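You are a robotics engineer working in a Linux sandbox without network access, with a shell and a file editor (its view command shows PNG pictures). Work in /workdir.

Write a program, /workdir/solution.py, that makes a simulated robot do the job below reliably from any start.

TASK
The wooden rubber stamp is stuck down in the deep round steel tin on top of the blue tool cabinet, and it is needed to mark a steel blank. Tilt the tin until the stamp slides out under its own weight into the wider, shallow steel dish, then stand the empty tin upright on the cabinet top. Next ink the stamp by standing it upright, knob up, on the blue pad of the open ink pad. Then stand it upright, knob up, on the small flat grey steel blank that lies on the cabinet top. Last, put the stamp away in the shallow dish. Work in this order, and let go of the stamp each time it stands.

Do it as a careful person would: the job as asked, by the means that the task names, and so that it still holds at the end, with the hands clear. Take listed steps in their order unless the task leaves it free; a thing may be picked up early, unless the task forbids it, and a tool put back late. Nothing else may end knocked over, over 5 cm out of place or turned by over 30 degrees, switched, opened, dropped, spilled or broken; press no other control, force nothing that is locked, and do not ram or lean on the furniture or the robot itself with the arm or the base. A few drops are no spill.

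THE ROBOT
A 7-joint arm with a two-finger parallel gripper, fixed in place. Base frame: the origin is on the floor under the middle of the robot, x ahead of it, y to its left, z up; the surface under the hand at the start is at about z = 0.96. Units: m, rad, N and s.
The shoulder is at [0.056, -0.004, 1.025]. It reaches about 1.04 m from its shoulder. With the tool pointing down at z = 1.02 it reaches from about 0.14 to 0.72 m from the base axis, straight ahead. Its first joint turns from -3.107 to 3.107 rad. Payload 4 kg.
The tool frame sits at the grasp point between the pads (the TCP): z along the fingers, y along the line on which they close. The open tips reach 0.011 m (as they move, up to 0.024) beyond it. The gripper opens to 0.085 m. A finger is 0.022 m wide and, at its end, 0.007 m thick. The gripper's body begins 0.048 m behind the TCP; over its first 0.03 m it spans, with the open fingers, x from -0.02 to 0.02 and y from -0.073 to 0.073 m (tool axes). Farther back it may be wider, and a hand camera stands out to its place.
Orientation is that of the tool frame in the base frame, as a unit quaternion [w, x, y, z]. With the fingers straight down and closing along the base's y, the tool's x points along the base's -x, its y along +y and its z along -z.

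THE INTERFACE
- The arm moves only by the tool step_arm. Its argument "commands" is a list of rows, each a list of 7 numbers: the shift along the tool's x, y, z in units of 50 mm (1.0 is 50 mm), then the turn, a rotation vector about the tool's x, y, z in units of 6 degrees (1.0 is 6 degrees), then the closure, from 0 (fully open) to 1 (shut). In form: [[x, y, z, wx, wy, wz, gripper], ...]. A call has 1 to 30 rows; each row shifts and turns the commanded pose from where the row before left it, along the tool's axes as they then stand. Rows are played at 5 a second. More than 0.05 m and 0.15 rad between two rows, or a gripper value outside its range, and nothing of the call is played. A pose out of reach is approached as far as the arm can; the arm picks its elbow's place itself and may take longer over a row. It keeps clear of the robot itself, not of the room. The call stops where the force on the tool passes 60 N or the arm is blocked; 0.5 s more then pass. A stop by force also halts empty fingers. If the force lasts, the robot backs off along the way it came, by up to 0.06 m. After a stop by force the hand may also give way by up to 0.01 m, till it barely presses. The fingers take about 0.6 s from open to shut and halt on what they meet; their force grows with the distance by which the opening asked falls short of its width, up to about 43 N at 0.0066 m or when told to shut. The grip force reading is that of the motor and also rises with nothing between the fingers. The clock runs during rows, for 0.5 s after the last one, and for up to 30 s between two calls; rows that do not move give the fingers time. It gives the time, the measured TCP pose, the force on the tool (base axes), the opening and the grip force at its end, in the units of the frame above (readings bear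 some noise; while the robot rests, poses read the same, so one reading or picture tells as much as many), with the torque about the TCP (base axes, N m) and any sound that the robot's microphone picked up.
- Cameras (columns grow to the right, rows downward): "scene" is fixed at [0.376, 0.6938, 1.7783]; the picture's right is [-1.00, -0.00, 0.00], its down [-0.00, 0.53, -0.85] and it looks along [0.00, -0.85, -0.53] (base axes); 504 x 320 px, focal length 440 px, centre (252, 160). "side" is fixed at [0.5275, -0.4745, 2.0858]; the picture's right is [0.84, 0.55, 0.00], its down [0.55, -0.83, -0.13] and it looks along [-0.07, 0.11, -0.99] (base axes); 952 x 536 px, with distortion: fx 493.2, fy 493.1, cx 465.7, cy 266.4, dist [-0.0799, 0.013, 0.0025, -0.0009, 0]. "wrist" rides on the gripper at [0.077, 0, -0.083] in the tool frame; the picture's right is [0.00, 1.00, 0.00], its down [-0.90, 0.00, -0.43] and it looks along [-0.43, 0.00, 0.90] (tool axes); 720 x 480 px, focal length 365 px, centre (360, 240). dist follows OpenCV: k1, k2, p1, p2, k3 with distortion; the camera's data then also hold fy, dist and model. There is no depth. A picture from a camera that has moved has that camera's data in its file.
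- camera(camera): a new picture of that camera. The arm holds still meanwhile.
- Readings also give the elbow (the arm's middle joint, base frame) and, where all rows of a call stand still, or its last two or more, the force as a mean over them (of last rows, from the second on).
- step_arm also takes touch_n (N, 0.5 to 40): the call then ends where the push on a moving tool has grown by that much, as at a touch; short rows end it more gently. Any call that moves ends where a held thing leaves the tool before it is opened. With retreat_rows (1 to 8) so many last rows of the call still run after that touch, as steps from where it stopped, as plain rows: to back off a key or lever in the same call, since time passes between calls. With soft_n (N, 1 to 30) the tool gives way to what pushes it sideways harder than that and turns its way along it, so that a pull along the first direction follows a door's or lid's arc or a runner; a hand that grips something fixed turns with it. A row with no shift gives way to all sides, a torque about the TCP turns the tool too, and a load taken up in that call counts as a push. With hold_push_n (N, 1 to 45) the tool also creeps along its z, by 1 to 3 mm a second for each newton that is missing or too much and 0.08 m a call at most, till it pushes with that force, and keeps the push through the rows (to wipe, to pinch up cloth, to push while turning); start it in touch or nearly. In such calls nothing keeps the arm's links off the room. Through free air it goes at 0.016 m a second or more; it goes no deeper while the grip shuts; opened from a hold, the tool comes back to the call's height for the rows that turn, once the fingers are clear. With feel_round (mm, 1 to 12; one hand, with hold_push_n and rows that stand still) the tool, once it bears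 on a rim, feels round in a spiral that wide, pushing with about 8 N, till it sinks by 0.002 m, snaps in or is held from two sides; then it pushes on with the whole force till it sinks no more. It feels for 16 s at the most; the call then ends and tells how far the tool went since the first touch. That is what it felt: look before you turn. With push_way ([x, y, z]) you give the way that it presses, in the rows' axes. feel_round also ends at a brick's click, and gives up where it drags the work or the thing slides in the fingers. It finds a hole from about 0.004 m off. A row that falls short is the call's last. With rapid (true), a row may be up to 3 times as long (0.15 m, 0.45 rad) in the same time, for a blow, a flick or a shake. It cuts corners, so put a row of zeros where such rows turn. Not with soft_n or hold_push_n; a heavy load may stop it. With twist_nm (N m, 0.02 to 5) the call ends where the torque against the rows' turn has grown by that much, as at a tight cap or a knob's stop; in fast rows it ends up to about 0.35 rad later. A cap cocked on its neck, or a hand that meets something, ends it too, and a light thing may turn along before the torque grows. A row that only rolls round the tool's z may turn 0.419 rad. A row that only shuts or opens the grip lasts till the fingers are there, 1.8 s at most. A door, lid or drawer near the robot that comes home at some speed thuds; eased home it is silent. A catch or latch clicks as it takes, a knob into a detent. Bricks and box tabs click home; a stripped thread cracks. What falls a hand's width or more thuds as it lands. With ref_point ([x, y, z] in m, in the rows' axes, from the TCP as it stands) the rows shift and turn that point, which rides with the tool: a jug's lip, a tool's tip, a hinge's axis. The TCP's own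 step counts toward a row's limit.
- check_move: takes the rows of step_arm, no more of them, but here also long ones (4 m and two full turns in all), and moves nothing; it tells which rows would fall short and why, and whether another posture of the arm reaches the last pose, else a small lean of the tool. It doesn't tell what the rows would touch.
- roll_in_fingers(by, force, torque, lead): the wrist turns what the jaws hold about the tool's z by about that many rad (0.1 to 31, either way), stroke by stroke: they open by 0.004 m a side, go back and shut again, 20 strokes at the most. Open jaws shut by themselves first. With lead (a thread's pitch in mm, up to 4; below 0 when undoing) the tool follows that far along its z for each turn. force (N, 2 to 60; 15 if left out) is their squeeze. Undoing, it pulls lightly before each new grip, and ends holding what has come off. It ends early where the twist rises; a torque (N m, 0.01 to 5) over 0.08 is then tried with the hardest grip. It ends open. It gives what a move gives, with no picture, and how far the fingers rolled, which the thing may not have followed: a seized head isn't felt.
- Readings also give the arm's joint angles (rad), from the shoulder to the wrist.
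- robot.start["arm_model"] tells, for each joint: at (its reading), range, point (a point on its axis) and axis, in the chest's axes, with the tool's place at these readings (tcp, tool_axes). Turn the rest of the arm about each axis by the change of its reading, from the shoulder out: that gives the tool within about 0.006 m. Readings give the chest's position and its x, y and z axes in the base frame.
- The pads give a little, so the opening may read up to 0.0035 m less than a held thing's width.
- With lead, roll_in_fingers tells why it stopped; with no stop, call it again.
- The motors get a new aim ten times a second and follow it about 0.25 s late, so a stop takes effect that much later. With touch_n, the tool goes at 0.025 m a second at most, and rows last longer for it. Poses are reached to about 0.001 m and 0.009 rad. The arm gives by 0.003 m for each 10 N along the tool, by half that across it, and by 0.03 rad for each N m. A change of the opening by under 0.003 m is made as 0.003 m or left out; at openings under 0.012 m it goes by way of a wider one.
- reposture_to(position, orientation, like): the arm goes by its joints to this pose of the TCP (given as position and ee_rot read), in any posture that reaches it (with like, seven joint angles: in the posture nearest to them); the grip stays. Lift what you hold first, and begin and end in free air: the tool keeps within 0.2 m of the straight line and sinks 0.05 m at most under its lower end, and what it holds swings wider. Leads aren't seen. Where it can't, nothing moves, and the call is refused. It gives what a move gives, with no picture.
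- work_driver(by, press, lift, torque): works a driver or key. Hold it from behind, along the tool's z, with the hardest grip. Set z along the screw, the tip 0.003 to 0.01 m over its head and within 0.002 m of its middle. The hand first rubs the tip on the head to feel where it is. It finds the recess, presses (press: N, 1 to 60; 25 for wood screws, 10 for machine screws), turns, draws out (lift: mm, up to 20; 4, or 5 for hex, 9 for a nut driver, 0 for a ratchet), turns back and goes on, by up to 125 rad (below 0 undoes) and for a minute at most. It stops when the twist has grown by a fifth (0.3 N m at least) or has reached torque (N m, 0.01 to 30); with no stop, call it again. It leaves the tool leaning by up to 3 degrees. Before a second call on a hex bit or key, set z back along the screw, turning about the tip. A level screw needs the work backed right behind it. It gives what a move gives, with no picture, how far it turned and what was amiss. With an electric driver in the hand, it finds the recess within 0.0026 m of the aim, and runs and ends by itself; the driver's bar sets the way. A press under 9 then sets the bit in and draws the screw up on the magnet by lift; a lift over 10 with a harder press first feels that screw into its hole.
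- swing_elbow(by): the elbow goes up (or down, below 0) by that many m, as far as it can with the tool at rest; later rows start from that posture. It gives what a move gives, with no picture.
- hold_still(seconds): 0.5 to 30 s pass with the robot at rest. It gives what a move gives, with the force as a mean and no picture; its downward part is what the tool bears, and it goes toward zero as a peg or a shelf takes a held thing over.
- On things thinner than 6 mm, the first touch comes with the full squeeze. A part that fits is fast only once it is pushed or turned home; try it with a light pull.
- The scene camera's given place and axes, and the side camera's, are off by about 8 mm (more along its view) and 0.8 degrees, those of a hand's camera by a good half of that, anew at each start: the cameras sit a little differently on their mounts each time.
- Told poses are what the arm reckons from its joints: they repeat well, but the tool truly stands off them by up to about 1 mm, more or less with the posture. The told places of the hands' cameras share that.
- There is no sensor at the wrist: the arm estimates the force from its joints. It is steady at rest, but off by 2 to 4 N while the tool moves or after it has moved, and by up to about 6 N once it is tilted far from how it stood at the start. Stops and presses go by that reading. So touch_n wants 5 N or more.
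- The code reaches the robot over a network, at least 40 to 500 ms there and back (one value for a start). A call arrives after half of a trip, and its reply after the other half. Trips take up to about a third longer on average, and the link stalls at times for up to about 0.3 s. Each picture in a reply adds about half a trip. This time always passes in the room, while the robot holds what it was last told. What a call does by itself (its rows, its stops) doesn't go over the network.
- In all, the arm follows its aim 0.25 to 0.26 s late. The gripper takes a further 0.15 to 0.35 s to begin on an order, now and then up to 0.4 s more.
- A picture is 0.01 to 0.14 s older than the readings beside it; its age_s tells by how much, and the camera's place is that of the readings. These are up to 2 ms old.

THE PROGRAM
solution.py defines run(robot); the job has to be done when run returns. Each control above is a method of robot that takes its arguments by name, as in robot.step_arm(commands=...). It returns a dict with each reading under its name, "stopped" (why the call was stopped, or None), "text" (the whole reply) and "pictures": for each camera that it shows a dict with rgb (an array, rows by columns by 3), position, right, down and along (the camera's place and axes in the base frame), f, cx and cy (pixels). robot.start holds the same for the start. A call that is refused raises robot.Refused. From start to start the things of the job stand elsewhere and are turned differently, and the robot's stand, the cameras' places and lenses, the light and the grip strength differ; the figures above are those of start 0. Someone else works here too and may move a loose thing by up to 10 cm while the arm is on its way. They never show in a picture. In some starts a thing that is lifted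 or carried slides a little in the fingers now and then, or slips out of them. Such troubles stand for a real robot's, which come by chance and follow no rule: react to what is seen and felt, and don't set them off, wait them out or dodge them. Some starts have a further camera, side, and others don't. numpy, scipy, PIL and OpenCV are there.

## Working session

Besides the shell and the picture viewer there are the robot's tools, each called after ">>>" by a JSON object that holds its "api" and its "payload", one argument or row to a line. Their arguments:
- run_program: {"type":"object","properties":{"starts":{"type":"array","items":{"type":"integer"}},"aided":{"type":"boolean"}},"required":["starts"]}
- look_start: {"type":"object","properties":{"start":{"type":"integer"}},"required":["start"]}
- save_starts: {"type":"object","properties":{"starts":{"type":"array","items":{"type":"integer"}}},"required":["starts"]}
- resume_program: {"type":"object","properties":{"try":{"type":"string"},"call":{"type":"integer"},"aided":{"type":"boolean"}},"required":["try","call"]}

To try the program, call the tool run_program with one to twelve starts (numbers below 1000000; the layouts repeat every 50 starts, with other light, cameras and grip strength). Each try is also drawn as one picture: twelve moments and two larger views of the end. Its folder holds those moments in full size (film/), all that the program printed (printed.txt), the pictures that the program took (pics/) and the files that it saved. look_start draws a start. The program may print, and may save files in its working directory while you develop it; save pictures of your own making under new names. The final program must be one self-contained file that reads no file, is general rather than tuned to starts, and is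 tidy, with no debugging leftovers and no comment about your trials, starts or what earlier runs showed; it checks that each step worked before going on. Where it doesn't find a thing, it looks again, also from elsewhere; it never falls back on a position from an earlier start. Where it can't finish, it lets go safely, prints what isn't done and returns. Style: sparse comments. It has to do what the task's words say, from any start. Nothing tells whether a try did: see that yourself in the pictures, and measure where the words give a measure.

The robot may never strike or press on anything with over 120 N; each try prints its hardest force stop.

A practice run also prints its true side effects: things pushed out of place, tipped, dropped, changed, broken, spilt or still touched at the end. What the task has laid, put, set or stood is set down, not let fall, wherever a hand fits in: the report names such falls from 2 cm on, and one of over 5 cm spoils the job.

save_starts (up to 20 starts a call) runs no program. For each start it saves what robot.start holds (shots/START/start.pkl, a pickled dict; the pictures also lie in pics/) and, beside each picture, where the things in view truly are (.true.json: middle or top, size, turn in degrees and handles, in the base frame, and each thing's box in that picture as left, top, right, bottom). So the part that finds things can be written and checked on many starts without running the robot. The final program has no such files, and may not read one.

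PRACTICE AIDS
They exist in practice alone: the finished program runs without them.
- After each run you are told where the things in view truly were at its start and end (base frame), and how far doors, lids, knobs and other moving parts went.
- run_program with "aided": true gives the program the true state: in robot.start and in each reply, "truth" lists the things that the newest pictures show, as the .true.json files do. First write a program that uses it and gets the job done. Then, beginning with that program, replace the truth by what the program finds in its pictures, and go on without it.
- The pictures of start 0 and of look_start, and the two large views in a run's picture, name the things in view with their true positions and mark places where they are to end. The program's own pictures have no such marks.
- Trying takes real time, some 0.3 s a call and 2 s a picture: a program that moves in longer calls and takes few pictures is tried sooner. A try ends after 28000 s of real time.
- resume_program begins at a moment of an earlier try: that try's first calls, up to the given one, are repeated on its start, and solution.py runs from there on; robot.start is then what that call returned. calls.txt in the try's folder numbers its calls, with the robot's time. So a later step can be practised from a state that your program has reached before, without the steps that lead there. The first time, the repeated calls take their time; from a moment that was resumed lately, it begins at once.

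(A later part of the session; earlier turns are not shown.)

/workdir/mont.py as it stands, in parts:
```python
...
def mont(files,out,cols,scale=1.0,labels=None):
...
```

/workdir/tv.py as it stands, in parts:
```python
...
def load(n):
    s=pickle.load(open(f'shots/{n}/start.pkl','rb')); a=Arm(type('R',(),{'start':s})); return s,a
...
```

```bash
cd /workdir; cat src/e_room.py; cat exphead.py exp2.py; cat tab.py mont.py tv.py
```

```text
# ---------------------------------------------------------------- free room and ways through it

STAMP_BALLS = np.array([(x, y, 0.0085, 0.0085) for x in (-0.024, -0.008, 0.008, 0.024) for y in (-0.009, 0.009)]
                       + [(0, 0, 0.03, 0.009), (0, 0, KNOB, KNOB_R)])
TIN_BALLS = np.c_[TIN_POINTS, np.full(len(TIN_POINTS), 0.001)]
MAST = np.array([-0.06, 0.17])


def placed(T, balls):
    centres = apply(T, balls[:, :3])
    return np.concatenate([centres, np.broadcast_to(balls[:, 3:], centres.shape[:-1] + (1,))], -1)


def to_block(*beyond):
    """Signed distance to a block, from how far a point lies beyond each pair of its faces."""
    beyond = np.stack(np.broadcast_arrays(*beyond), -1)
    return norm(np.maximum(beyond, 0)) + np.minimum(beyond.max(-1), 0)


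def to_dish(r, h):
    rise = np.array([DISH_R - DISH_FLOOR_R, DISH_H - DISH_FLOOR])
    offset = np.stack([r - DISH_FLOOR_R, h - DISH_FLOOR], -1)
    wall = norm(offset - np.clip(offset @ rise / (rise @ rise), 0, 1)[..., None] * rise) - 0.0015
    under = (r < DISH_R) & (h < DISH_FLOOR + np.maximum(r - DISH_FLOOR_R, 0) * rise[1] / rise[0])
    return np.minimum(np.where(under, -wall - 0.003, wall), to_block(r - DISH_FLOOR_R, h - DISH_FLOOR))


class Room:
    """The cabinet, which stands in a corner, and the things on it."""

    def __init__(self, kin, cabinet):
        self.kin = kin
        self.cabinet = cabinet
        self.things = {}

    def to_walls(self, points):
        local = apply(inv(self.cabinet), points)
        return np.minimum.reduce([CABINET[1] / 2 + 0.01 - local[..., 1], CABINET[0] / 2 + 0.04 - local[..., 0],
                                  norm(points[..., :2] - MAST) - 0.04])

    def gaps(self, balls, skip=()):
        points, h = balls[..., :3], balls[..., 2] - TOP
        edge = (np.abs(apply(inv(self.cabinet), points)[..., :2]) - np.array(CABINET) / 2).max(-1)
        gaps = [h, self.to_walls(points), to_block(np.abs(edge + 0.005) - 0.008, h - 0.012),
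                to_block(norm(points[..., :2] - self.kin.shoulder[:2]) - 0.08, h - 0.3)]
        for name, T in self.things.items():
            if name in skip:
                continue
            local = apply(inv(T), points)
            x, y, z, r = np.abs(local[..., 0]), np.abs(local[..., 1]), local[..., 2], norm(local[..., :2])
            if name == "dish":
                gaps.append(to_dish(r, z))
            elif name == "tin":
                gaps.append(to_block(r - TIN_R, np.abs(z - TIN_H / 2) - TIN_H / 2))
            elif name == "tape":
                gaps.append(to_block(r - TAPE_R, z - TAPE_H))
            elif name == "pad":
                gaps += [to_block(x - 0.055, y - 0.036, z - 0.016), to_block(x - 0.055, y - 0.108, z - 0.008)]
            elif name == "blank":
                gaps.append(to_block(x - BLANK[0] / 2, y - BLANK[1] / 2, z - BLANK_H))
            elif name == "stamp":
                gaps += [to_block(x - 0.031, y - 0.016, np.abs(z - 0.0085) - 0.0085),
                         to_block(r - KNOB_R, np.abs(z - 0.039) - 0.039)]
        return np.minimum.reduce(gaps) - balls[..., 3]

    def gap(self, poses, balls, skip=()):
        return self.gaps(placed(poses, balls), skip).min(-1)

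    def lift_needed(self, poses, balls, room, skip=()):
        """How far each pose has to be raised to have that much room."""
        lift = np.zeros(poses.shape[:-2])
        for _ in range(25):
            short = room - self.gap(shift(0, 0, lift) @ poses, balls, skip)
            if short.max() < 2e-4:
                break
            lift += np.where(short > 0, np.minimum(short + 0.001, 0.012), 0)
        return lift

    def trace(self, q, path):
        """The joints at the path's end, and how comfortably the arm gets there (below 0: not at all)."""
        joints = np.vstack([q, self.kin.follow(q, path)])
        _, elbow, wrist, _ = self.kin.chain(joints)
        links = np.stack([elbow, (elbow + wrist) / 2], 1)
        margin = self.kin.margin(joints)
        spare = [np.min(margin[1:] + np.maximum(0.05 - margin[0], 0) + 0.2 * 0.7 ** np.arange(1, len(margin))),
                 margin[-1], 0.7 - np.abs(np.diff(joints, axis=0)).max(),
                 5 * (self.to_walls(links).min() - 0.06), 5 * (links[..., 2].min() - TOP - 0.14)]
        return joints[-1], min(spare) - 0.03

    def route(self, q, start, goal, balls, onward=()):
        """A clear way for the tool to the goal from which the onward poses can be reached too.

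        Gives the way, the joints after the onward poses and the comfort of it all."""
        t = np.linspace(0, 1, 17)[:, None]
        line = start[:3, 3] + t * (goal[:3, 3] - start[:3, 3])
        ways = [pose(line, start[:3, :3] @ Rotation.from_rotvec(t * rotvec(inv(start) @ goal)).as_matrix())]
        ends = [self.kin.solve(goal, branch) for branch in (1, -1)]
        for end in sorted((e for e in ends if self.kin.margin(e) > 0), key=lambda e: norm(e - q)):
            swing = self.kin.chain(q + t * (end - q))[0]
            ways += [pose(line, swing[:, :3, :3]), swing]
        tight = self.gap(np.array([start, goal]), balls)
        room = np.minimum(0.02, np.minimum(tight[0] + 0.08 * t[:, 0], tight[1] + 0.08 * (1 - t[:, 0])))
        best = None, None, -1.0
        for way in ways:
            way[0], way[-1] = start, goal
            lift = self.lift_needed(way, balls, room)
            lift[1:-1] = np.maximum(lift[1:-1], 0.7 * np.maximum(lift[:-2], lift[2:]))
            way = (shift(0, 0, lift) @ way)[1:]
            if self.gap(subdivide(start, way, 0.015, 0.08), balls).min() < min(0.008, tight.min() - 0.003):
                continue
            end, comfort = self.trace(q, [*way, *onward])
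            if comfort > best[2]:
                best = way, end, comfort
            if comfort > 0.25:
                break
        return best

    def travel(self, q, poses):
        """A rough measure of the joints' motion to each pose."""
        ends = np.stack([self.kin.solve(poses, branch) for branch in (1, -1)])
        return (norm(ends - q) + 10 * (self.kin.margin(ends) < 0.05)).min(0)

    def level(self, x, y):
        """The height of what a thing at x, y would rest on."""
        for name, height in (("dish", DISH_FLOOR), ("pad", PAD_H), ("blank", BLANK_H)):
            if name in self.things:
                local = np.abs(inv(self.things[name]) @ [x, y, TOP, 1])[:2]
                shape = SHAPES[name][0]
                if norm(local) < shape if np.isscalar(shape) else np.all(local < np.array(shape) / 2):
                    return TOP + height
        return TOP

    def free_places(self, near, radius, skip):
        """Places on the mat for a round thing, roomy ones close to near first."""
        x, y = grid(np.arange(-0.33, 0.33, 0.01), np.arange(-0.22, 0.22, 0.01))
        inner = (np.abs(x) < CABINET[0] / 2 - radius - 0.02) & (np.abs(y) < CABINET[1] / 2 - radius - 0.02)
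        places = apply(self.cabinet, np.c_[x, y, 0 * x][inner])
        room = np.full(len(places), 0.07)
        for name, T in self.things.items():
            if name not in skip:
                local = np.abs(apply(inv(T), places))
                half = {"pad": (0.055, 0.108), "blank": (0.05, 0.025)}.get(name)
                gap = (to_block(local[:, 0] - half[0], local[:, 1] - half[1]) if half else
                       norm(places[:, :2] - T[:2, 3]) - {"dish": DISH_R, "stamp": 0.08}.get(name, TAPE_R))
                room = np.minimum(room, gap - radius)
        cost = norm(places[:, :2] - near[:2]) - 1.5 * room + 10 * (room < 0.012)
        return places[np.argsort(cost)]


def choose(order, attempt, limit=25):
    """The first comfortable plan among the candidates, else the least awkward one."""
    best, most = None, 0.0
    for n, i in enumerate(order[:limit]):
        plan, comfort = attempt(i)
        if comfort > most:
            best, most = plan, comfort
        if most > 0.2 - 0.012 * n and best is not None:
            break
    log('choose', len(order), 'tried', n + 1 if len(order) else 0, 'comfort', float(most))  #DBG
    return best


def ranked(cost, allowed):
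    return [i for i in np.argsort(cost) if allowed[i]]


def setup(robot):
    arm = Arm(robot); K = arm.kin
    out = []
    def shot(c):
        r = robot.camera(camera=c); out.append((c, r['pictures'][c], arm.T, arm.width, r['truth']))
        for t in r['truth']:
            if t['name'] in ('rubber stamp',): print('    ', t['name'], t['centre'], t['yaw'], t['tilt'], t.get('handles'), t['foot_top_z'], 'tool', np.round(apply(inv(arm.T), t['handles'])[0], 4))
        pickle.dump(out, open('out.pkl', 'wb'))
        return {t['name']: t for t in r['truth']}
    def jmove(T, b=1):
        q1 = K.solve(T, b)
        path = list(K.chain(arm.q + (q1 - arm.q) * np.linspace(0, 1, 11)[1:-1, None])[0]) + [T]
        log('pred', K.follow(arm.q, path)[-1], q1)
        arm.move(path, 0.04, 0.14); arm.raise_elbow()
    return arm, K, shot, jmove

def tin_grasp(at, side, lean, depth=0.0):
    """Pinch on the tin's wall, in the tin's frame."""
    return turn(2, at) @ shift(TIN_R - 0.003, 0, TIN_H - depth) @ hand_down(side * np.pi / 2, lean) @ shift(0, 0, -0.004)

def run(robot):
    arm = Arm(robot); K = arm.kin
    out = []
    def shot(c):
        r = robot.camera(camera=c); out.append((c, r['pictures'][c], arm.T, arm.width, r['truth']))
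        for t in r['truth']:
            if t['name'] in ('rubber stamp', 'scrap tin') and c == 'side': print('    ', t['name'], t['centre'], t['yaw'], t['tilt'], t.get('handles'))
        pickle.dump(out, open('out.pkl', 'wb'))
    def jmove(T, b=1):
        q1 = K.solve(T, b)
        path = list(K.chain(arm.q + (q1 - arm.q) * np.linspace(0, 1, 11)[1:-1, None])[0]) + [T]
        log('pred', K.follow(arm.q, path)[-1], q1)
        arm.move(path, 0.04, 0.14); arm.raise_elbow()
    T = {t['name']: t for t in robot.start['truth']}
    tin = np.array(T['scrap tin']['centre']); dish = np.array(T['steel parts dish']['centre'])
    az = bearing(tin - K.shoulder)
    jmove(shift(0.42, -0.33, 1.3) @ hand_down(-0.7, 0.43)); shot('wrist')
    side = -1
    tinT = standing(tin[0], tin[1])
    G = tin_grasp(az - side * np.pi / 2, side, 45 * DEG)
    grasp = tinT @ G
    arm.grip(0.03)
    jmove(shift(0, 0, 0.08) @ grasp); shot('wrist')
    arm.move([grasp], 0.01, touch_n=10); shot('wrist')
    arm.grip(0); shot('wrist'); shot('side')
    arm.move([shift(0, 0, 0.06) @ grasp], 0.015); shot('wrist'); shot('side')
    print(robot.hold_still(seconds=1)['text'])
    phi = 35 * DEG
    lip = az - side * np.pi / 2 + side * (np.pi / 2 + phi)
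    held = turn(2, -lip) @ G
    heading = bearing(dish - K.shoulder) + 0.0
    def tipped(th, yaw=None):
        R = turn(1, th)
        if yaw is None: yaw = heading - bearing((R @ held)[:3, 2])
        return turn(2, yaw) @ R, yaw
    _, yaw = tipped(110 * DEG)
    p = np.array([np.cos(yaw), np.sin(yaw), 0])
    def at_lip(th, h):
        R, _ = tipped(th, yaw)
        return pose(np.r_[dish[:2], TOP + h] - 0.04 * p) @ R @ shift(-TIN_R, 0, -TIN_H)
    T80 = at_lip(80 * DEG, 0.065); c = apply(T80, [[0, 0, TIN_H / 2]])[0]
    path = []
    for th in np.arange(0, 71, 10) * DEG:
        path.append(pose([c[0], c[1], TOP + 0.12]) @ tipped(th)[0] @ shift(0, 0, -TIN_H / 2) @ held)
    path.append(T80 @ held)
    qs = K.follow(arm.q, path); log('pred', qs[-1], K.margin(qs).min())
    arm.move(path[:5], 0.02, 0.08); shot('wrist'); shot('side')
    arm.move(path[5:], 0.02, 0.08); shot('wrist'); shot('side'); shot('scene')
    back = []
    for th in (95, 105, 112, 119, 126):
        h = max(0.035, 0.05 - 0.033 * np.tan((th - 90) * DEG))
        P = at_lip(th * DEG, h) @ held
        b = hand_balls(0.0); z = apply(P, b[:, :3])[:, 2] - b[:, 3]
        P = shift(0, 0, max(0, TOP + 0.03 - z.min())) @ P
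        log('tilt', th, h, z.min() - TOP); back.append(P)
        arm.move([P], 0.01, 0.03); shot('wrist'); shot('side')
    shot('scene')
    arm.move([shift(0, 0, 0.05) @ back[-1], shift(0, 0, 0.03) @ path[-1]] + path[-2::-1] + [shift(0, 0, 0.06) @ grasp], 0.02, 0.1); shot('wrist')
    arm.move([shift(0, 0, 0.005) @ grasp], 0.015)
    arm.move([shift(0, 0, -0.005) @ grasp], 0.001, touch_n=6)
    arm.grip(0.03)
    arm.move([shift(0, 0, 0.08) @ grasp], 0.02); arm.grip(OPEN)
    for yaw in (-1.5, -0.7, 0.3):
        jmove(shift(dish[0], dish[1], TOP + 0.02) @ hand_down(yaw, 0.3) @ shift(0, 0, -0.11)); shot('wrist')
    shot('side')
import pickle,json,glob,os,sys
import numpy as np
def truth(n):
    T={}
    for f in glob.glob(f'shots/{n}/pics/*.true.json'):
        for t in json.load(open(f))['things']: T[t['name']]=t
    return T
if __name__=='__main__':
  for n in sorted(int(x) for x in os.listdir('shots')):
    s=pickle.load(open(f'shots/{n}/start.pkl','rb'))
    T=truth(n)
    g=lambda k: T[k].get('centre',T[k].get('top'))[:2] if k in T else None
    d=np.array(g('steel parts dish'))-g('scrap tin')
    print(n,np.round(s['position'][:2],2),len(s['pictures']),'cab',g('tool cabinet top'),T['tool cabinet top']['yaw'],'tin',g('scrap tin'),'dish',g('steel parts dish'),'%.3f %d'%(np.hypot(*d),np.degrees(np.arctan2(d[1],d[0]))),'pad',g('ink pad'),'bl',g('short steel blank'),[k for k in T if k not in('tool cabinet top','scrap tin','steel parts dish','ink pad','short steel blank','rubber stamp','top tool cabinet drawer')], len({str(T[k]['size']) for k in T if 'size' in T[k]}&{'[0.11, 0.11, 0.075]','[0.15, 0.146, 0.042]','[0.062, 0.032, 0.078]','[0.11, 0.144, 0.016]','[0.1, 0.05, 0.008]'}))
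import sys,cv2,numpy as np
def mont(files,out,cols,scale=1.0,labels=None):
    ims=[]
    for i,f in enumerate(files):
        im=cv2.imread(f) if isinstance(f,str) else f
        im=cv2.resize(im,None,fx=scale,fy=scale,interpolation=cv2.INTER_AREA if scale<1 else cv2.INTER_CUBIC)
        if labels: cv2.putText(im,str(labels[i]),(5,18),0,0.6,(0,255,255),2)
        ims.append(im)
    h=max(i.shape[0] for i in ims);w=max(i.shape[1] for i in ims)
    rows=(len(ims)+cols-1)//cols
    M=np.zeros((rows*h,cols*w,3),np.uint8)
    for i,im in enumerate(ims):
        M[i//cols*h:i//cols*h+im.shape[0],i%cols*w:i%cols*w+im.shape[1]]=im
    cv2.imwrite(out,M)
import os,sys
os.system('cat src/a_geom.py src/dbg.py src/b_arm.py src/c_vision.py > lib0.py')
import lib0
from lib0 import *
from tab import truth
lib0.log=lambda *a:None
NM={'tape':'masking tape','pad':'ink pad','dish':'steel parts dish','tin':'scrap tin','blank':'short steel blank'}
def load(n):
    s=pickle.load(open(f'shots/{n}/start.pkl','rb')); a=Arm(type('R',(),{'start':s})); return s,a
if __name__=='__main__':
  res=[]
  for n in range(50):
    t0=time.time()
    s,a=load(n); P=s['pictures']; Tr=truth(n)
    mount=inv(a.T)@camera_pose(P['wrist'])
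    m,val=calibrate([View(P['wrist'])],mount); t1=time.time()
    w=View(P['wrist'],a.T@m,a.T)
    cab,cv=find_cabinet([View(P["scene"]),w],4); t2=time.time()
    tc=Tr['tool cabinet top']
    line=f"{n} cal {np.round((inv(mount)@m)[:3,3]*1000,1)} {np.round(rotvec(inv(mount)@m)*1000)} {val:.2f} cab {np.round((cab[:2,3]-tc['top'][:2])*1000)} {wrap(bearing(cab[:3,0])/DEG-tc['yaw'],360):.0f} {cv:.2f}"
    F={}
    for k in SHAPES:
        T=find(w,k,cab,F)
        if T is not None: F[k]=T
        if k=='tape': continue
        if T is None: line+=f' | {k} -({find.value:.2f})'; continue
        t=Tr[NM[k]]; e=(T[:2,3]-t['centre'][:2])
        if k=='pad': e=turn(2,t['yaw']*DEG)[:2,:2].T@e
        line+=f" | {k} {e[0]*1000:.0f},{e[1]*1000:.0f}"+(f",{wrap(bearing(T[:3,0])/DEG-t['yaw'],180):.0f}" if k in('pad','blank') else '')+f"({find.value:.2f})"
        res.append((n,k,e,T[:3,3]-a.T[:3,3]))
    print(line,flush=True)
  print(t1-t0,t2-t1,time.time()-t2)
  pickle.dump(res,open('res.pkl','wb'))
```

View /workdir/start0/pics/000_wrist.png

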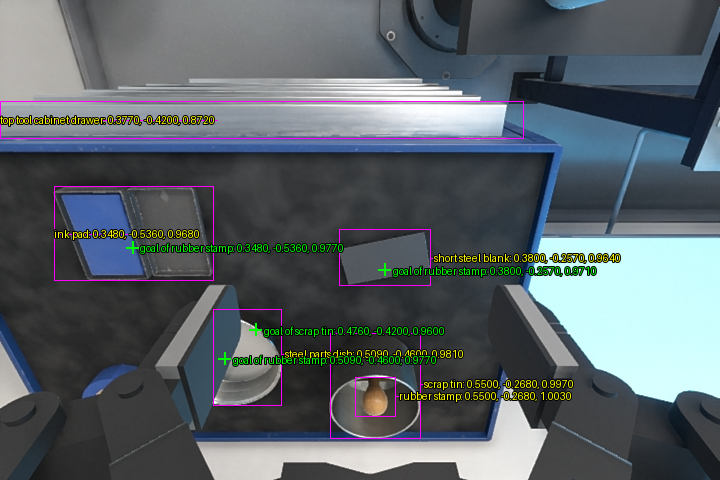

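```bash
cd /workdir; ls runs; cat > t6.py <<'E'
import pickle,cv2,numpy as np
from mont import mont
o=pickle.load(open('runs/007_start2/out.pkl','rb'))
for i,x in enumerate(o): print(i,x[0],x[3],[t['name'] for t in x[4]])
idx=[0,1,2,3,5,7,9,13,17,23,24,25]
mont([o[i][1]['rgb'][...,::-1].copy() for i in idx],'v/m1.png',4,0.55,idx)
o=pickle.load(open('runs/008_start2/out.pkl','rb'))
for i,x in enumerate(o): print(i,x[0],x[3],[t['name'] for t in x[4]])
idx=[i for i,x in enumerate(o) if x[0]=='wrist']
mont([o[i][1]['rgb'][...,::-1].copy() for i in idx],'v/m2.png',4,0.55,idx)
print(o[0][4])
E
python3 t6.py; cat exp3.py
```

```text
004_start2
005_start2
006_start2
007_start2
008_start2
0 wrist 0.0853 ['scrap tin', 'steel parts dish', 'tool cabinet top', 'rubber stamp', 'ink pad', 'short steel blank', 'masking tape', 'top tool cabinet drawer']
1 wrist 0.0299 ['scrap tin', 'steel parts dish', 'tool cabinet top', 'rubber stamp', 'ink pad', 'short steel blank', 'top tool cabinet drawer', 'masking tape']
2 wrist 0.0299 ['scrap tin', 'steel parts dish', 'tool cabinet top', 'rubber stamp', 'ink pad', 'short steel blank', 'top tool cabinet drawer', 'second tool cabinet drawer', 'masking tape']
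3 wrist 0.0068 ['scrap tin', 'steel parts dish', 'tool cabinet top', 'rubber stamp', 'ink pad', 'short steel blank', 'top tool cabinet drawer', 'second tool cabinet drawer', 'masking tape']
4 side 0.0068 ['scrap tin', 'steel parts dish', 'tool cabinet top', 'rubber stamp', 'ink pad', 'short steel blank', 'top tool cabinet drawer', 'second tool cabinet drawer', 'masking tape']
5 wrist 0.0068 ['scrap tin', 'steel parts dish', 'tool cabinet top', 'rubber stamp', 'ink pad', 'short steel blank', 'top tool cabinet drawer', 'masking tape', 'second tool cabinet drawer']
6 side 0.0068 ['scrap tin', 'steel parts dish', 'tool cabinet top', 'rubber stamp', 'ink pad', 'short steel blank', 'top tool cabinet drawer', 'masking tape', 'second tool cabinet drawer']
7 wrist 0.0068 ['scrap tin', 'steel parts dish', 'tool cabinet top', 'rubber stamp', 'ink pad', 'short steel blank', 'masking tape', 'top tool cabinet drawer', 'second tool cabinet drawer']
8 side 0.0068 ['scrap tin', 'steel parts dish', 'tool cabinet top', 'rubber stamp', 'ink pad', 'short steel blank', 'masking tape', 'top tool cabinet drawer', 'second tool cabinet drawer']
9 wrist 0.0068 ['scrap tin', 'steel parts dish', 'tool cabinet top', 'rubber stamp', 'ink pad', 'short steel blank', 'masking tape', 'top tool cabinet drawer', 'second tool cabinet drawer']
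10 side 0.0068 ['scrap tin', 'steel parts dish', 'tool cabinet top', 'rubber stamp', 'ink pad', 'short steel blank', 'masking tape', 'top tool cabinet drawer', 'second tool cabinet drawer']
11 scene 0.0068 ['scrap tin', 'steel parts dish', 'tool cabinet top', 'rubber stamp', 'ink pad', 'short steel blank', 'masking tape', 'top tool cabinet drawer', 'second tool cabinet drawer']
12 wrist 0.0068 ['scrap tin', 'steel parts dish', 'tool cabinet top', 'rubber stamp', 'ink pad', 'short steel blank', 'masking tape', 'top tool cabinet drawer', 'second tool cabinet drawer', 'third tool cabinet drawer']
13 side 0.0068 ['scrap tin', 'steel parts dish', 'tool cabinet top', 'rubber stamp', 'ink pad', 'short steel blank', 'masking tape', 'top tool cabinet drawer', 'second tool cabinet drawer', 'third tool cabinet drawer']
14 wrist 0.0068 ['scrap tin', 'steel parts dish', 'tool cabinet top', 'rubber stamp', 'ink pad', 'short steel blank', 'masking tape', 'top tool cabinet drawer', 'second tool cabinet drawer', 'third tool cabinet drawer']
15 side 0.0068 ['scrap tin', 'steel parts dish', 'tool cabinet top', 'rubber stamp', 'ink pad', 'short steel blank', 'masking tape', 'top tool cabinet drawer', 'second tool cabinet drawer', 'third tool cabinet drawer']
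16 wrist 0.0068 ['scrap tin', 'steel parts dish', 'tool cabinet top', 'rubber stamp', 'ink pad', 'short steel blank', 'masking tape', 'top tool cabinet drawer', 'second tool cabinet drawer', 'third tool cabinet drawer']
17 side 0.0068 ['scrap tin', 'steel parts dish', 'tool cabinet top', 'rubber stamp', 'ink pad', 'short steel blank', 'masking tape', 'top tool cabinet drawer', 'second tool cabinet drawer', 'third tool cabinet drawer']
18 wrist 0.0068 ['scrap tin', 'steel parts dish', 'tool cabinet top', 'rubber stamp', 'ink pad', 'short steel blank', 'masking tape', 'top tool cabinet drawer', 'second tool cabinet drawer', 'third tool cabinet drawer']
19 side 0.0068 ['scrap tin', 'steel parts dish', 'tool cabinet top', 'rubber stamp', 'ink pad', 'short steel blank', 'masking tape', 'top tool cabinet drawer', 'second tool cabinet drawer', 'third tool cabinet drawer']
20 wrist 0.0068 ['scrap tin', 'steel parts dish', 'tool cabinet top', 'rubber stamp', 'ink pad', 'short steel blank', 'top tool cabinet drawer', 'masking tape', 'second tool cabinet drawer', 'third tool cabinet drawer']
21 side 0.0068 ['scrap tin', 'steel parts dish', 'tool cabinet top', 'rubber stamp', 'ink pad', 'short steel blank', 'top tool cabinet drawer', 'masking tape', 'second tool cabinet drawer', 'third tool cabinet drawer']
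22 scene 0.0068 ['scrap tin', 'steel parts dish', 'tool cabinet top', 'rubber stamp', 'ink pad', 'short steel blank', 'top tool cabinet drawer', 'masking tape', 'second tool cabinet drawer', 'third tool cabinet drawer']
23 wrist 0.0068 ['scrap tin', 'steel parts dish', 'tool cabinet top', 'rubber stamp', 'ink pad', 'short steel blank', 'top tool cabinet drawer', 'masking tape', 'second tool cabinet drawer']
24 wrist 0.0853 ['scrap tin', 'steel parts dish', 'tool cabinet top', 'rubber stamp', 'ink pad', 'short steel blank', 'top tool cabinet drawer', 'masking tape', 'second tool cabinet drawer', 'third tool cabinet drawer']
25 wrist 0.0853 ['scrap tin', 'steel parts dish', 'tool cabinet top', 'rubber stamp', 'ink pad', 'short steel blank', 'top tool cabinet drawer', 'masking tape', 'second tool cabinet drawer', 'third tool cabinet drawer']
26 wrist 0.0853 ['scrap tin', 'steel parts dish', 'tool cabinet top', 'rubber stamp', 'ink pad', 'short steel blank', 'top tool cabinet drawer', 'masking tape', 'second tool cabinet drawer', 'third tool cabinet drawer']
27 side 0.0853 ['scrap tin', 'steel parts dish', 'tool cabinet top', 'rubber stamp', 'ink pad', 'short steel blank', 'top tool cabinet drawer', 'masking tape', 'second tool cabinet drawer', 'third tool cabinet drawer']
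0 wrist 0.0551 ['scrap tin', 'steel parts dish', 'tool cabinet top', 'rubber stamp', 'ink pad', 'short steel blank', 'top tool cabinet drawer', 'masking tape', 'second tool cabinet drawer', 'third tool cabinet drawer']
1 wrist 0.0551 ['scrap tin', 'steel parts dish', 'tool cabinet top', 'rubber stamp', 'ink pad', 'short steel blank', 'top tool cabinet drawer', 'masking tape', 'second tool cabinet drawer', 'third tool cabinet drawer', 'fourth tool cabinet drawer']
2 wrist 0.0304 ['scrap tin', 'steel parts dish', 'tool cabinet top', 'rubber stamp', 'ink pad', 'short steel blank', 'top tool cabinet drawer', 'masking tape', 'second tool cabinet drawer', 'third tool cabinet drawer', 'fourth tool cabinet drawer']
3 wrist 0.0304 ['scrap tin', 'steel parts dish', 'tool cabinet top', 'rubber stamp', 'ink pad', 'short steel blank', 'top tool cabinet drawer', 'masking tape', 'second tool cabinet drawer', 'third tool cabinet drawer']
4 wrist 0.0304 ['scrap tin', 'steel parts dish', 'tool cabinet top', 'rubber stamp', 'ink pad', 'short steel blank', 'top tool cabinet drawer', 'masking tape', 'second tool cabinet drawer', 'third tool cabinet drawer']
5 wrist 0.0312 ['scrap tin', 'steel parts dish', 'tool cabinet top', 'rubber stamp', 'ink pad', 'short steel blank', 'top tool cabinet drawer', 'masking tape', 'second tool cabinet drawer', 'third tool cabinet drawer']
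6 side 0.0312 ['scrap tin', 'steel parts dish', 'tool cabinet top', 'rubber stamp', 'ink pad', 'short steel blank', 'top tool cabinet drawer', 'masking tape', 'second tool cabinet drawer', 'third tool cabinet drawer']
7 scene 0.0312 ['scrap tin', 'steel parts dish', 'tool cabinet top', 'rubber stamp', 'ink pad', 'short steel blank', 'top tool cabinet drawer', 'masking tape', 'second tool cabinet drawer', 'third tool cabinet drawer']
8 wrist 0.0312 ['scrap tin', 'steel parts dish', 'tool cabinet top', 'rubber stamp', 'ink pad', 'short steel blank', 'top tool cabinet drawer', 'masking tape', 'second tool cabinet drawer', 'third tool cabinet drawer']
9 wrist 0.0312 ['scrap tin', 'steel parts dish', 'tool cabinet top', 'rubber stamp', 'ink pad', 'short steel blank', 'top tool cabinet drawer', 'masking tape', 'second tool cabinet drawer', 'third tool cabinet drawer']
10 wrist 0.0603 ['scrap tin', 'steel parts dish', 'tool cabinet top', 'rubber stamp', 'ink pad', 'short steel blank', 'top tool cabinet drawer', 'masking tape', 'second tool cabinet drawer', 'third tool cabinet drawer']
11 wrist 0.0603 ['scrap tin', 'steel parts dish', 'tool cabinet top', 'rubber stamp', 'ink pad', 'short steel blank', 'top tool cabinet drawer', 'masking tape', 'second tool cabinet drawer', 'third tool cabinet drawer']
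12 side 0.0603 ['scrap tin', 'steel parts dish', 'tool cabinet top', 'rubber stamp', 'ink pad', 'short steel blank', 'top tool cabinet drawer', 'masking tape', 'second tool cabinet drawer', 'third tool cabinet drawer']
13 wrist 0.0603 ['scrap tin', 'steel parts dish', 'tool cabinet top', 'rubber stamp', 'ink pad', 'short steel blank', 'top tool cabinet drawer', 'masking tape', 'second tool cabinet drawer', 'third tool cabinet drawer']
14 wrist 0.0603 ['scrap tin', 'steel parts dish', 'tool cabinet top', 'rubber stamp', 'ink pad', 'short steel blank', 'top tool cabinet drawer', 'masking tape', 'second tool cabinet drawer', 'third tool cabinet drawer', 'fourth tool cabinet drawer']
15 wrist 0.0348 ['scrap tin', 'steel parts dish', 'tool cabinet top', 'rubber stamp', 'ink pad', 'short steel blank', 'top tool cabinet drawer', 'masking tape', 'second tool cabinet drawer', 'third tool cabinet drawer', 'fourth tool cabinet drawer']
16 wrist 0.0328 ['scrap tin', 'steel parts dish', 'tool cabinet top', 'rubber stamp', 'ink pad', 'short steel blank', 'masking tape', 'top tool cabinet drawer', 'second tool cabinet drawer', 'third tool cabinet drawer']
17 wrist 0.0601 ['scrap tin', 'steel parts dish', 'tool cabinet top', 'rubber stamp', 'ink pad', 'short steel blank', 'top tool cabinet drawer', 'masking tape', 'second tool cabinet drawer', 'third tool cabinet drawer', 'fourth tool cabinet drawer']
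18 wrist 0.0601 ['scrap tin', 'steel parts dish', 'tool cabinet top', 'rubber stamp', 'ink pad', 'short steel blank', 'top tool cabinet drawer', 'masking tape', 'second tool cabinet drawer', 'third tool cabinet drawer']
[{'name': 'scrap tin', 'centre': [0.555, -0.177, 0.997], 'size': [0.11, 0.11, 0.075], 'yaw': -86.0, 'tilt': 0, 'foot_top_z': [0.96, 1.035]}, {'name': 'steel parts dish', 'centre': [0.499, -0.332, 0.981], 'size': [0.15, 0.146, 0.042], 'yaw': 86.0, 'tilt': 0, 'foot_top_z': [0.96, 1.002]}, {'name': 'tool cabinet top', 'top': [0.476, -0.37, 0.96], 'size': [0.656, 0.436], 'yaw': -90.0}, {'name': 'rubber stamp', 'centre': [0.496, -0.324, 0.99], 'size': [0.062, 0.032, 0.078], 'yaw': -11.0, 'tilt': 89, 'foot_top_z': [0.973, 1.006], 'handles': [[0.5, -0.303, 0.99]]}, {'name': 'ink pad', 'centre': [0.401, -0.544, 0.968], 'size': [0.11, 0.144, 0.016], 'yaw': -105.0, 'tilt': 0, 'foot_top_z': [0.96, 0.976]}, {'name': 'short steel blank', 'centre': [0.347, -0.343, 0.964], 'size': [0.1, 0.05, 0.008], 'yaw': -47.0, 'tilt': 0, 'foot_top_z': [0.96, 0.968]}, {'name': 'top tool cabinet drawer', 'centre': [0.377, -0.37, 0.872], 'handles': [[0.214, -0.37, 0.912]], 'moves': 'slides', 'axis': [-1.0, 0.0, 0.0], 'now': 0.0, 'shut_open': [0.0, 0.375]}, {'name': 'masking tape', 'centre': [0.61, -0.525, 0.972], 'size': [0.112, 0.112, 0.025], 'yaw': -90.0, 'tilt': 0, 'foot_top_z': [0.96, 0.985]}, {'name': 'second tool cabinet drawer', 'centre': [0.377, -0.37, 0.779], 'handles': [[0.214, -0.37, 0.819]], 'moves': 'slides', 'axis': [-1.0, 0.0, 0.0], 'now': 0.0, 'shut_open': [0.0, 0.375]}, {'name': 'third tool cabinet drawer', 'centre': [0.377, -0.37, 0.685], 'handles': [[0.214, -0.37, 0.725]], 'moves': 'slides', 'axis': [-1.0, 0.0, 0.0], 'now': 0.0, 'shut_open': [0.0, 0.375]}]
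def run(robot):
    arm, K, shot, jmove = setup(robot)
    knob = np.array([0.5, -0.303, 0.99]); a = 79 * DEG
    S = pose(knob) @ turn(2, a) @ turn(1, np.pi / 2) @ shift(0, 0, -0.061)
    G = pose(knob) @ hand_down(a + np.pi, 40 * DEG) @ shift(0, 0, -0.014)
    held = inv(S) @ G
    arm.grip(0.055)
    jmove(shift(0, 0, 0.03) @ G @ shift(0, 0, -0.05)); shot('wrist')
    arm.move([G @ shift(0, 0, -0.03)]); arm.move([G], 0.005, touch_n=8); shot('wrist')
    arm.grip(0); shot('wrist')
    arm.move([shift(0, 0, 0.07) @ G], 0.015); shot('wrist')
    robot.hold_still(seconds=5); shot('wrist')
    goal = standing(0.401 - 0.035 * np.sin(105 * DEG), -0.544 + 0.035 * np.cos(75 * DEG), 0, 0.974)
    best = max((K.ease(goal @ turn(2, y) @ held), y) for y in (165 * DEG, -15 * DEG)); log(best)
    P = goal @ turn(2, best[1]) @ held
    jmove(shift(0, 0, 0.05) @ P); shot('wrist'); shot('side'); shot('scene')
    arm.move([shift(0, 0, 0.008) @ P], 0.015); shot('wrist')
    for k in range(14):
        arm.move([shift(0, 0, -0.001) @ arm.aim]); log(arm.T[2, 3] - P[2, 3])
        if arm.force[2] > 6: break
    shot('wrist')
    arm.grip(0.06); shot('wrist')
    arm.move([arm.aim @ shift(0, 0, -0.08)], 0.02); shot('wrist')
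    T = shot('side')
    knob = np.array(T['rubber stamp']['handles'][0]); yaw = T['rubber stamp']['yaw'] * DEG
    G = pose(knob) @ hand_down(bearing(knob - K.shoulder), 25 * DEG) @ shift(0, 0, -0.005)
    jmove(G @ shift(0, 0, -0.08)); shot('wrist')
    arm.move([G], 0.01); shot('wrist')
    arm.grip(0); shot('wrist')
    arm.move([shift(0, 0, 0.05) @ G], 0.015); shot('wrist')
    arm.move([shift(0, 0, 0.005) @ G], 0.015)
    arm.move([shift(0, 0, -0.005) @ G], 0.0005, touch_n=6); log(arm.T[2, 3] - G[2, 3])
    arm.grip(0.06); shot('wrist')
    arm.move([arm.aim @ shift(0, 0, -0.08)], 0.02); shot('wrist')
```

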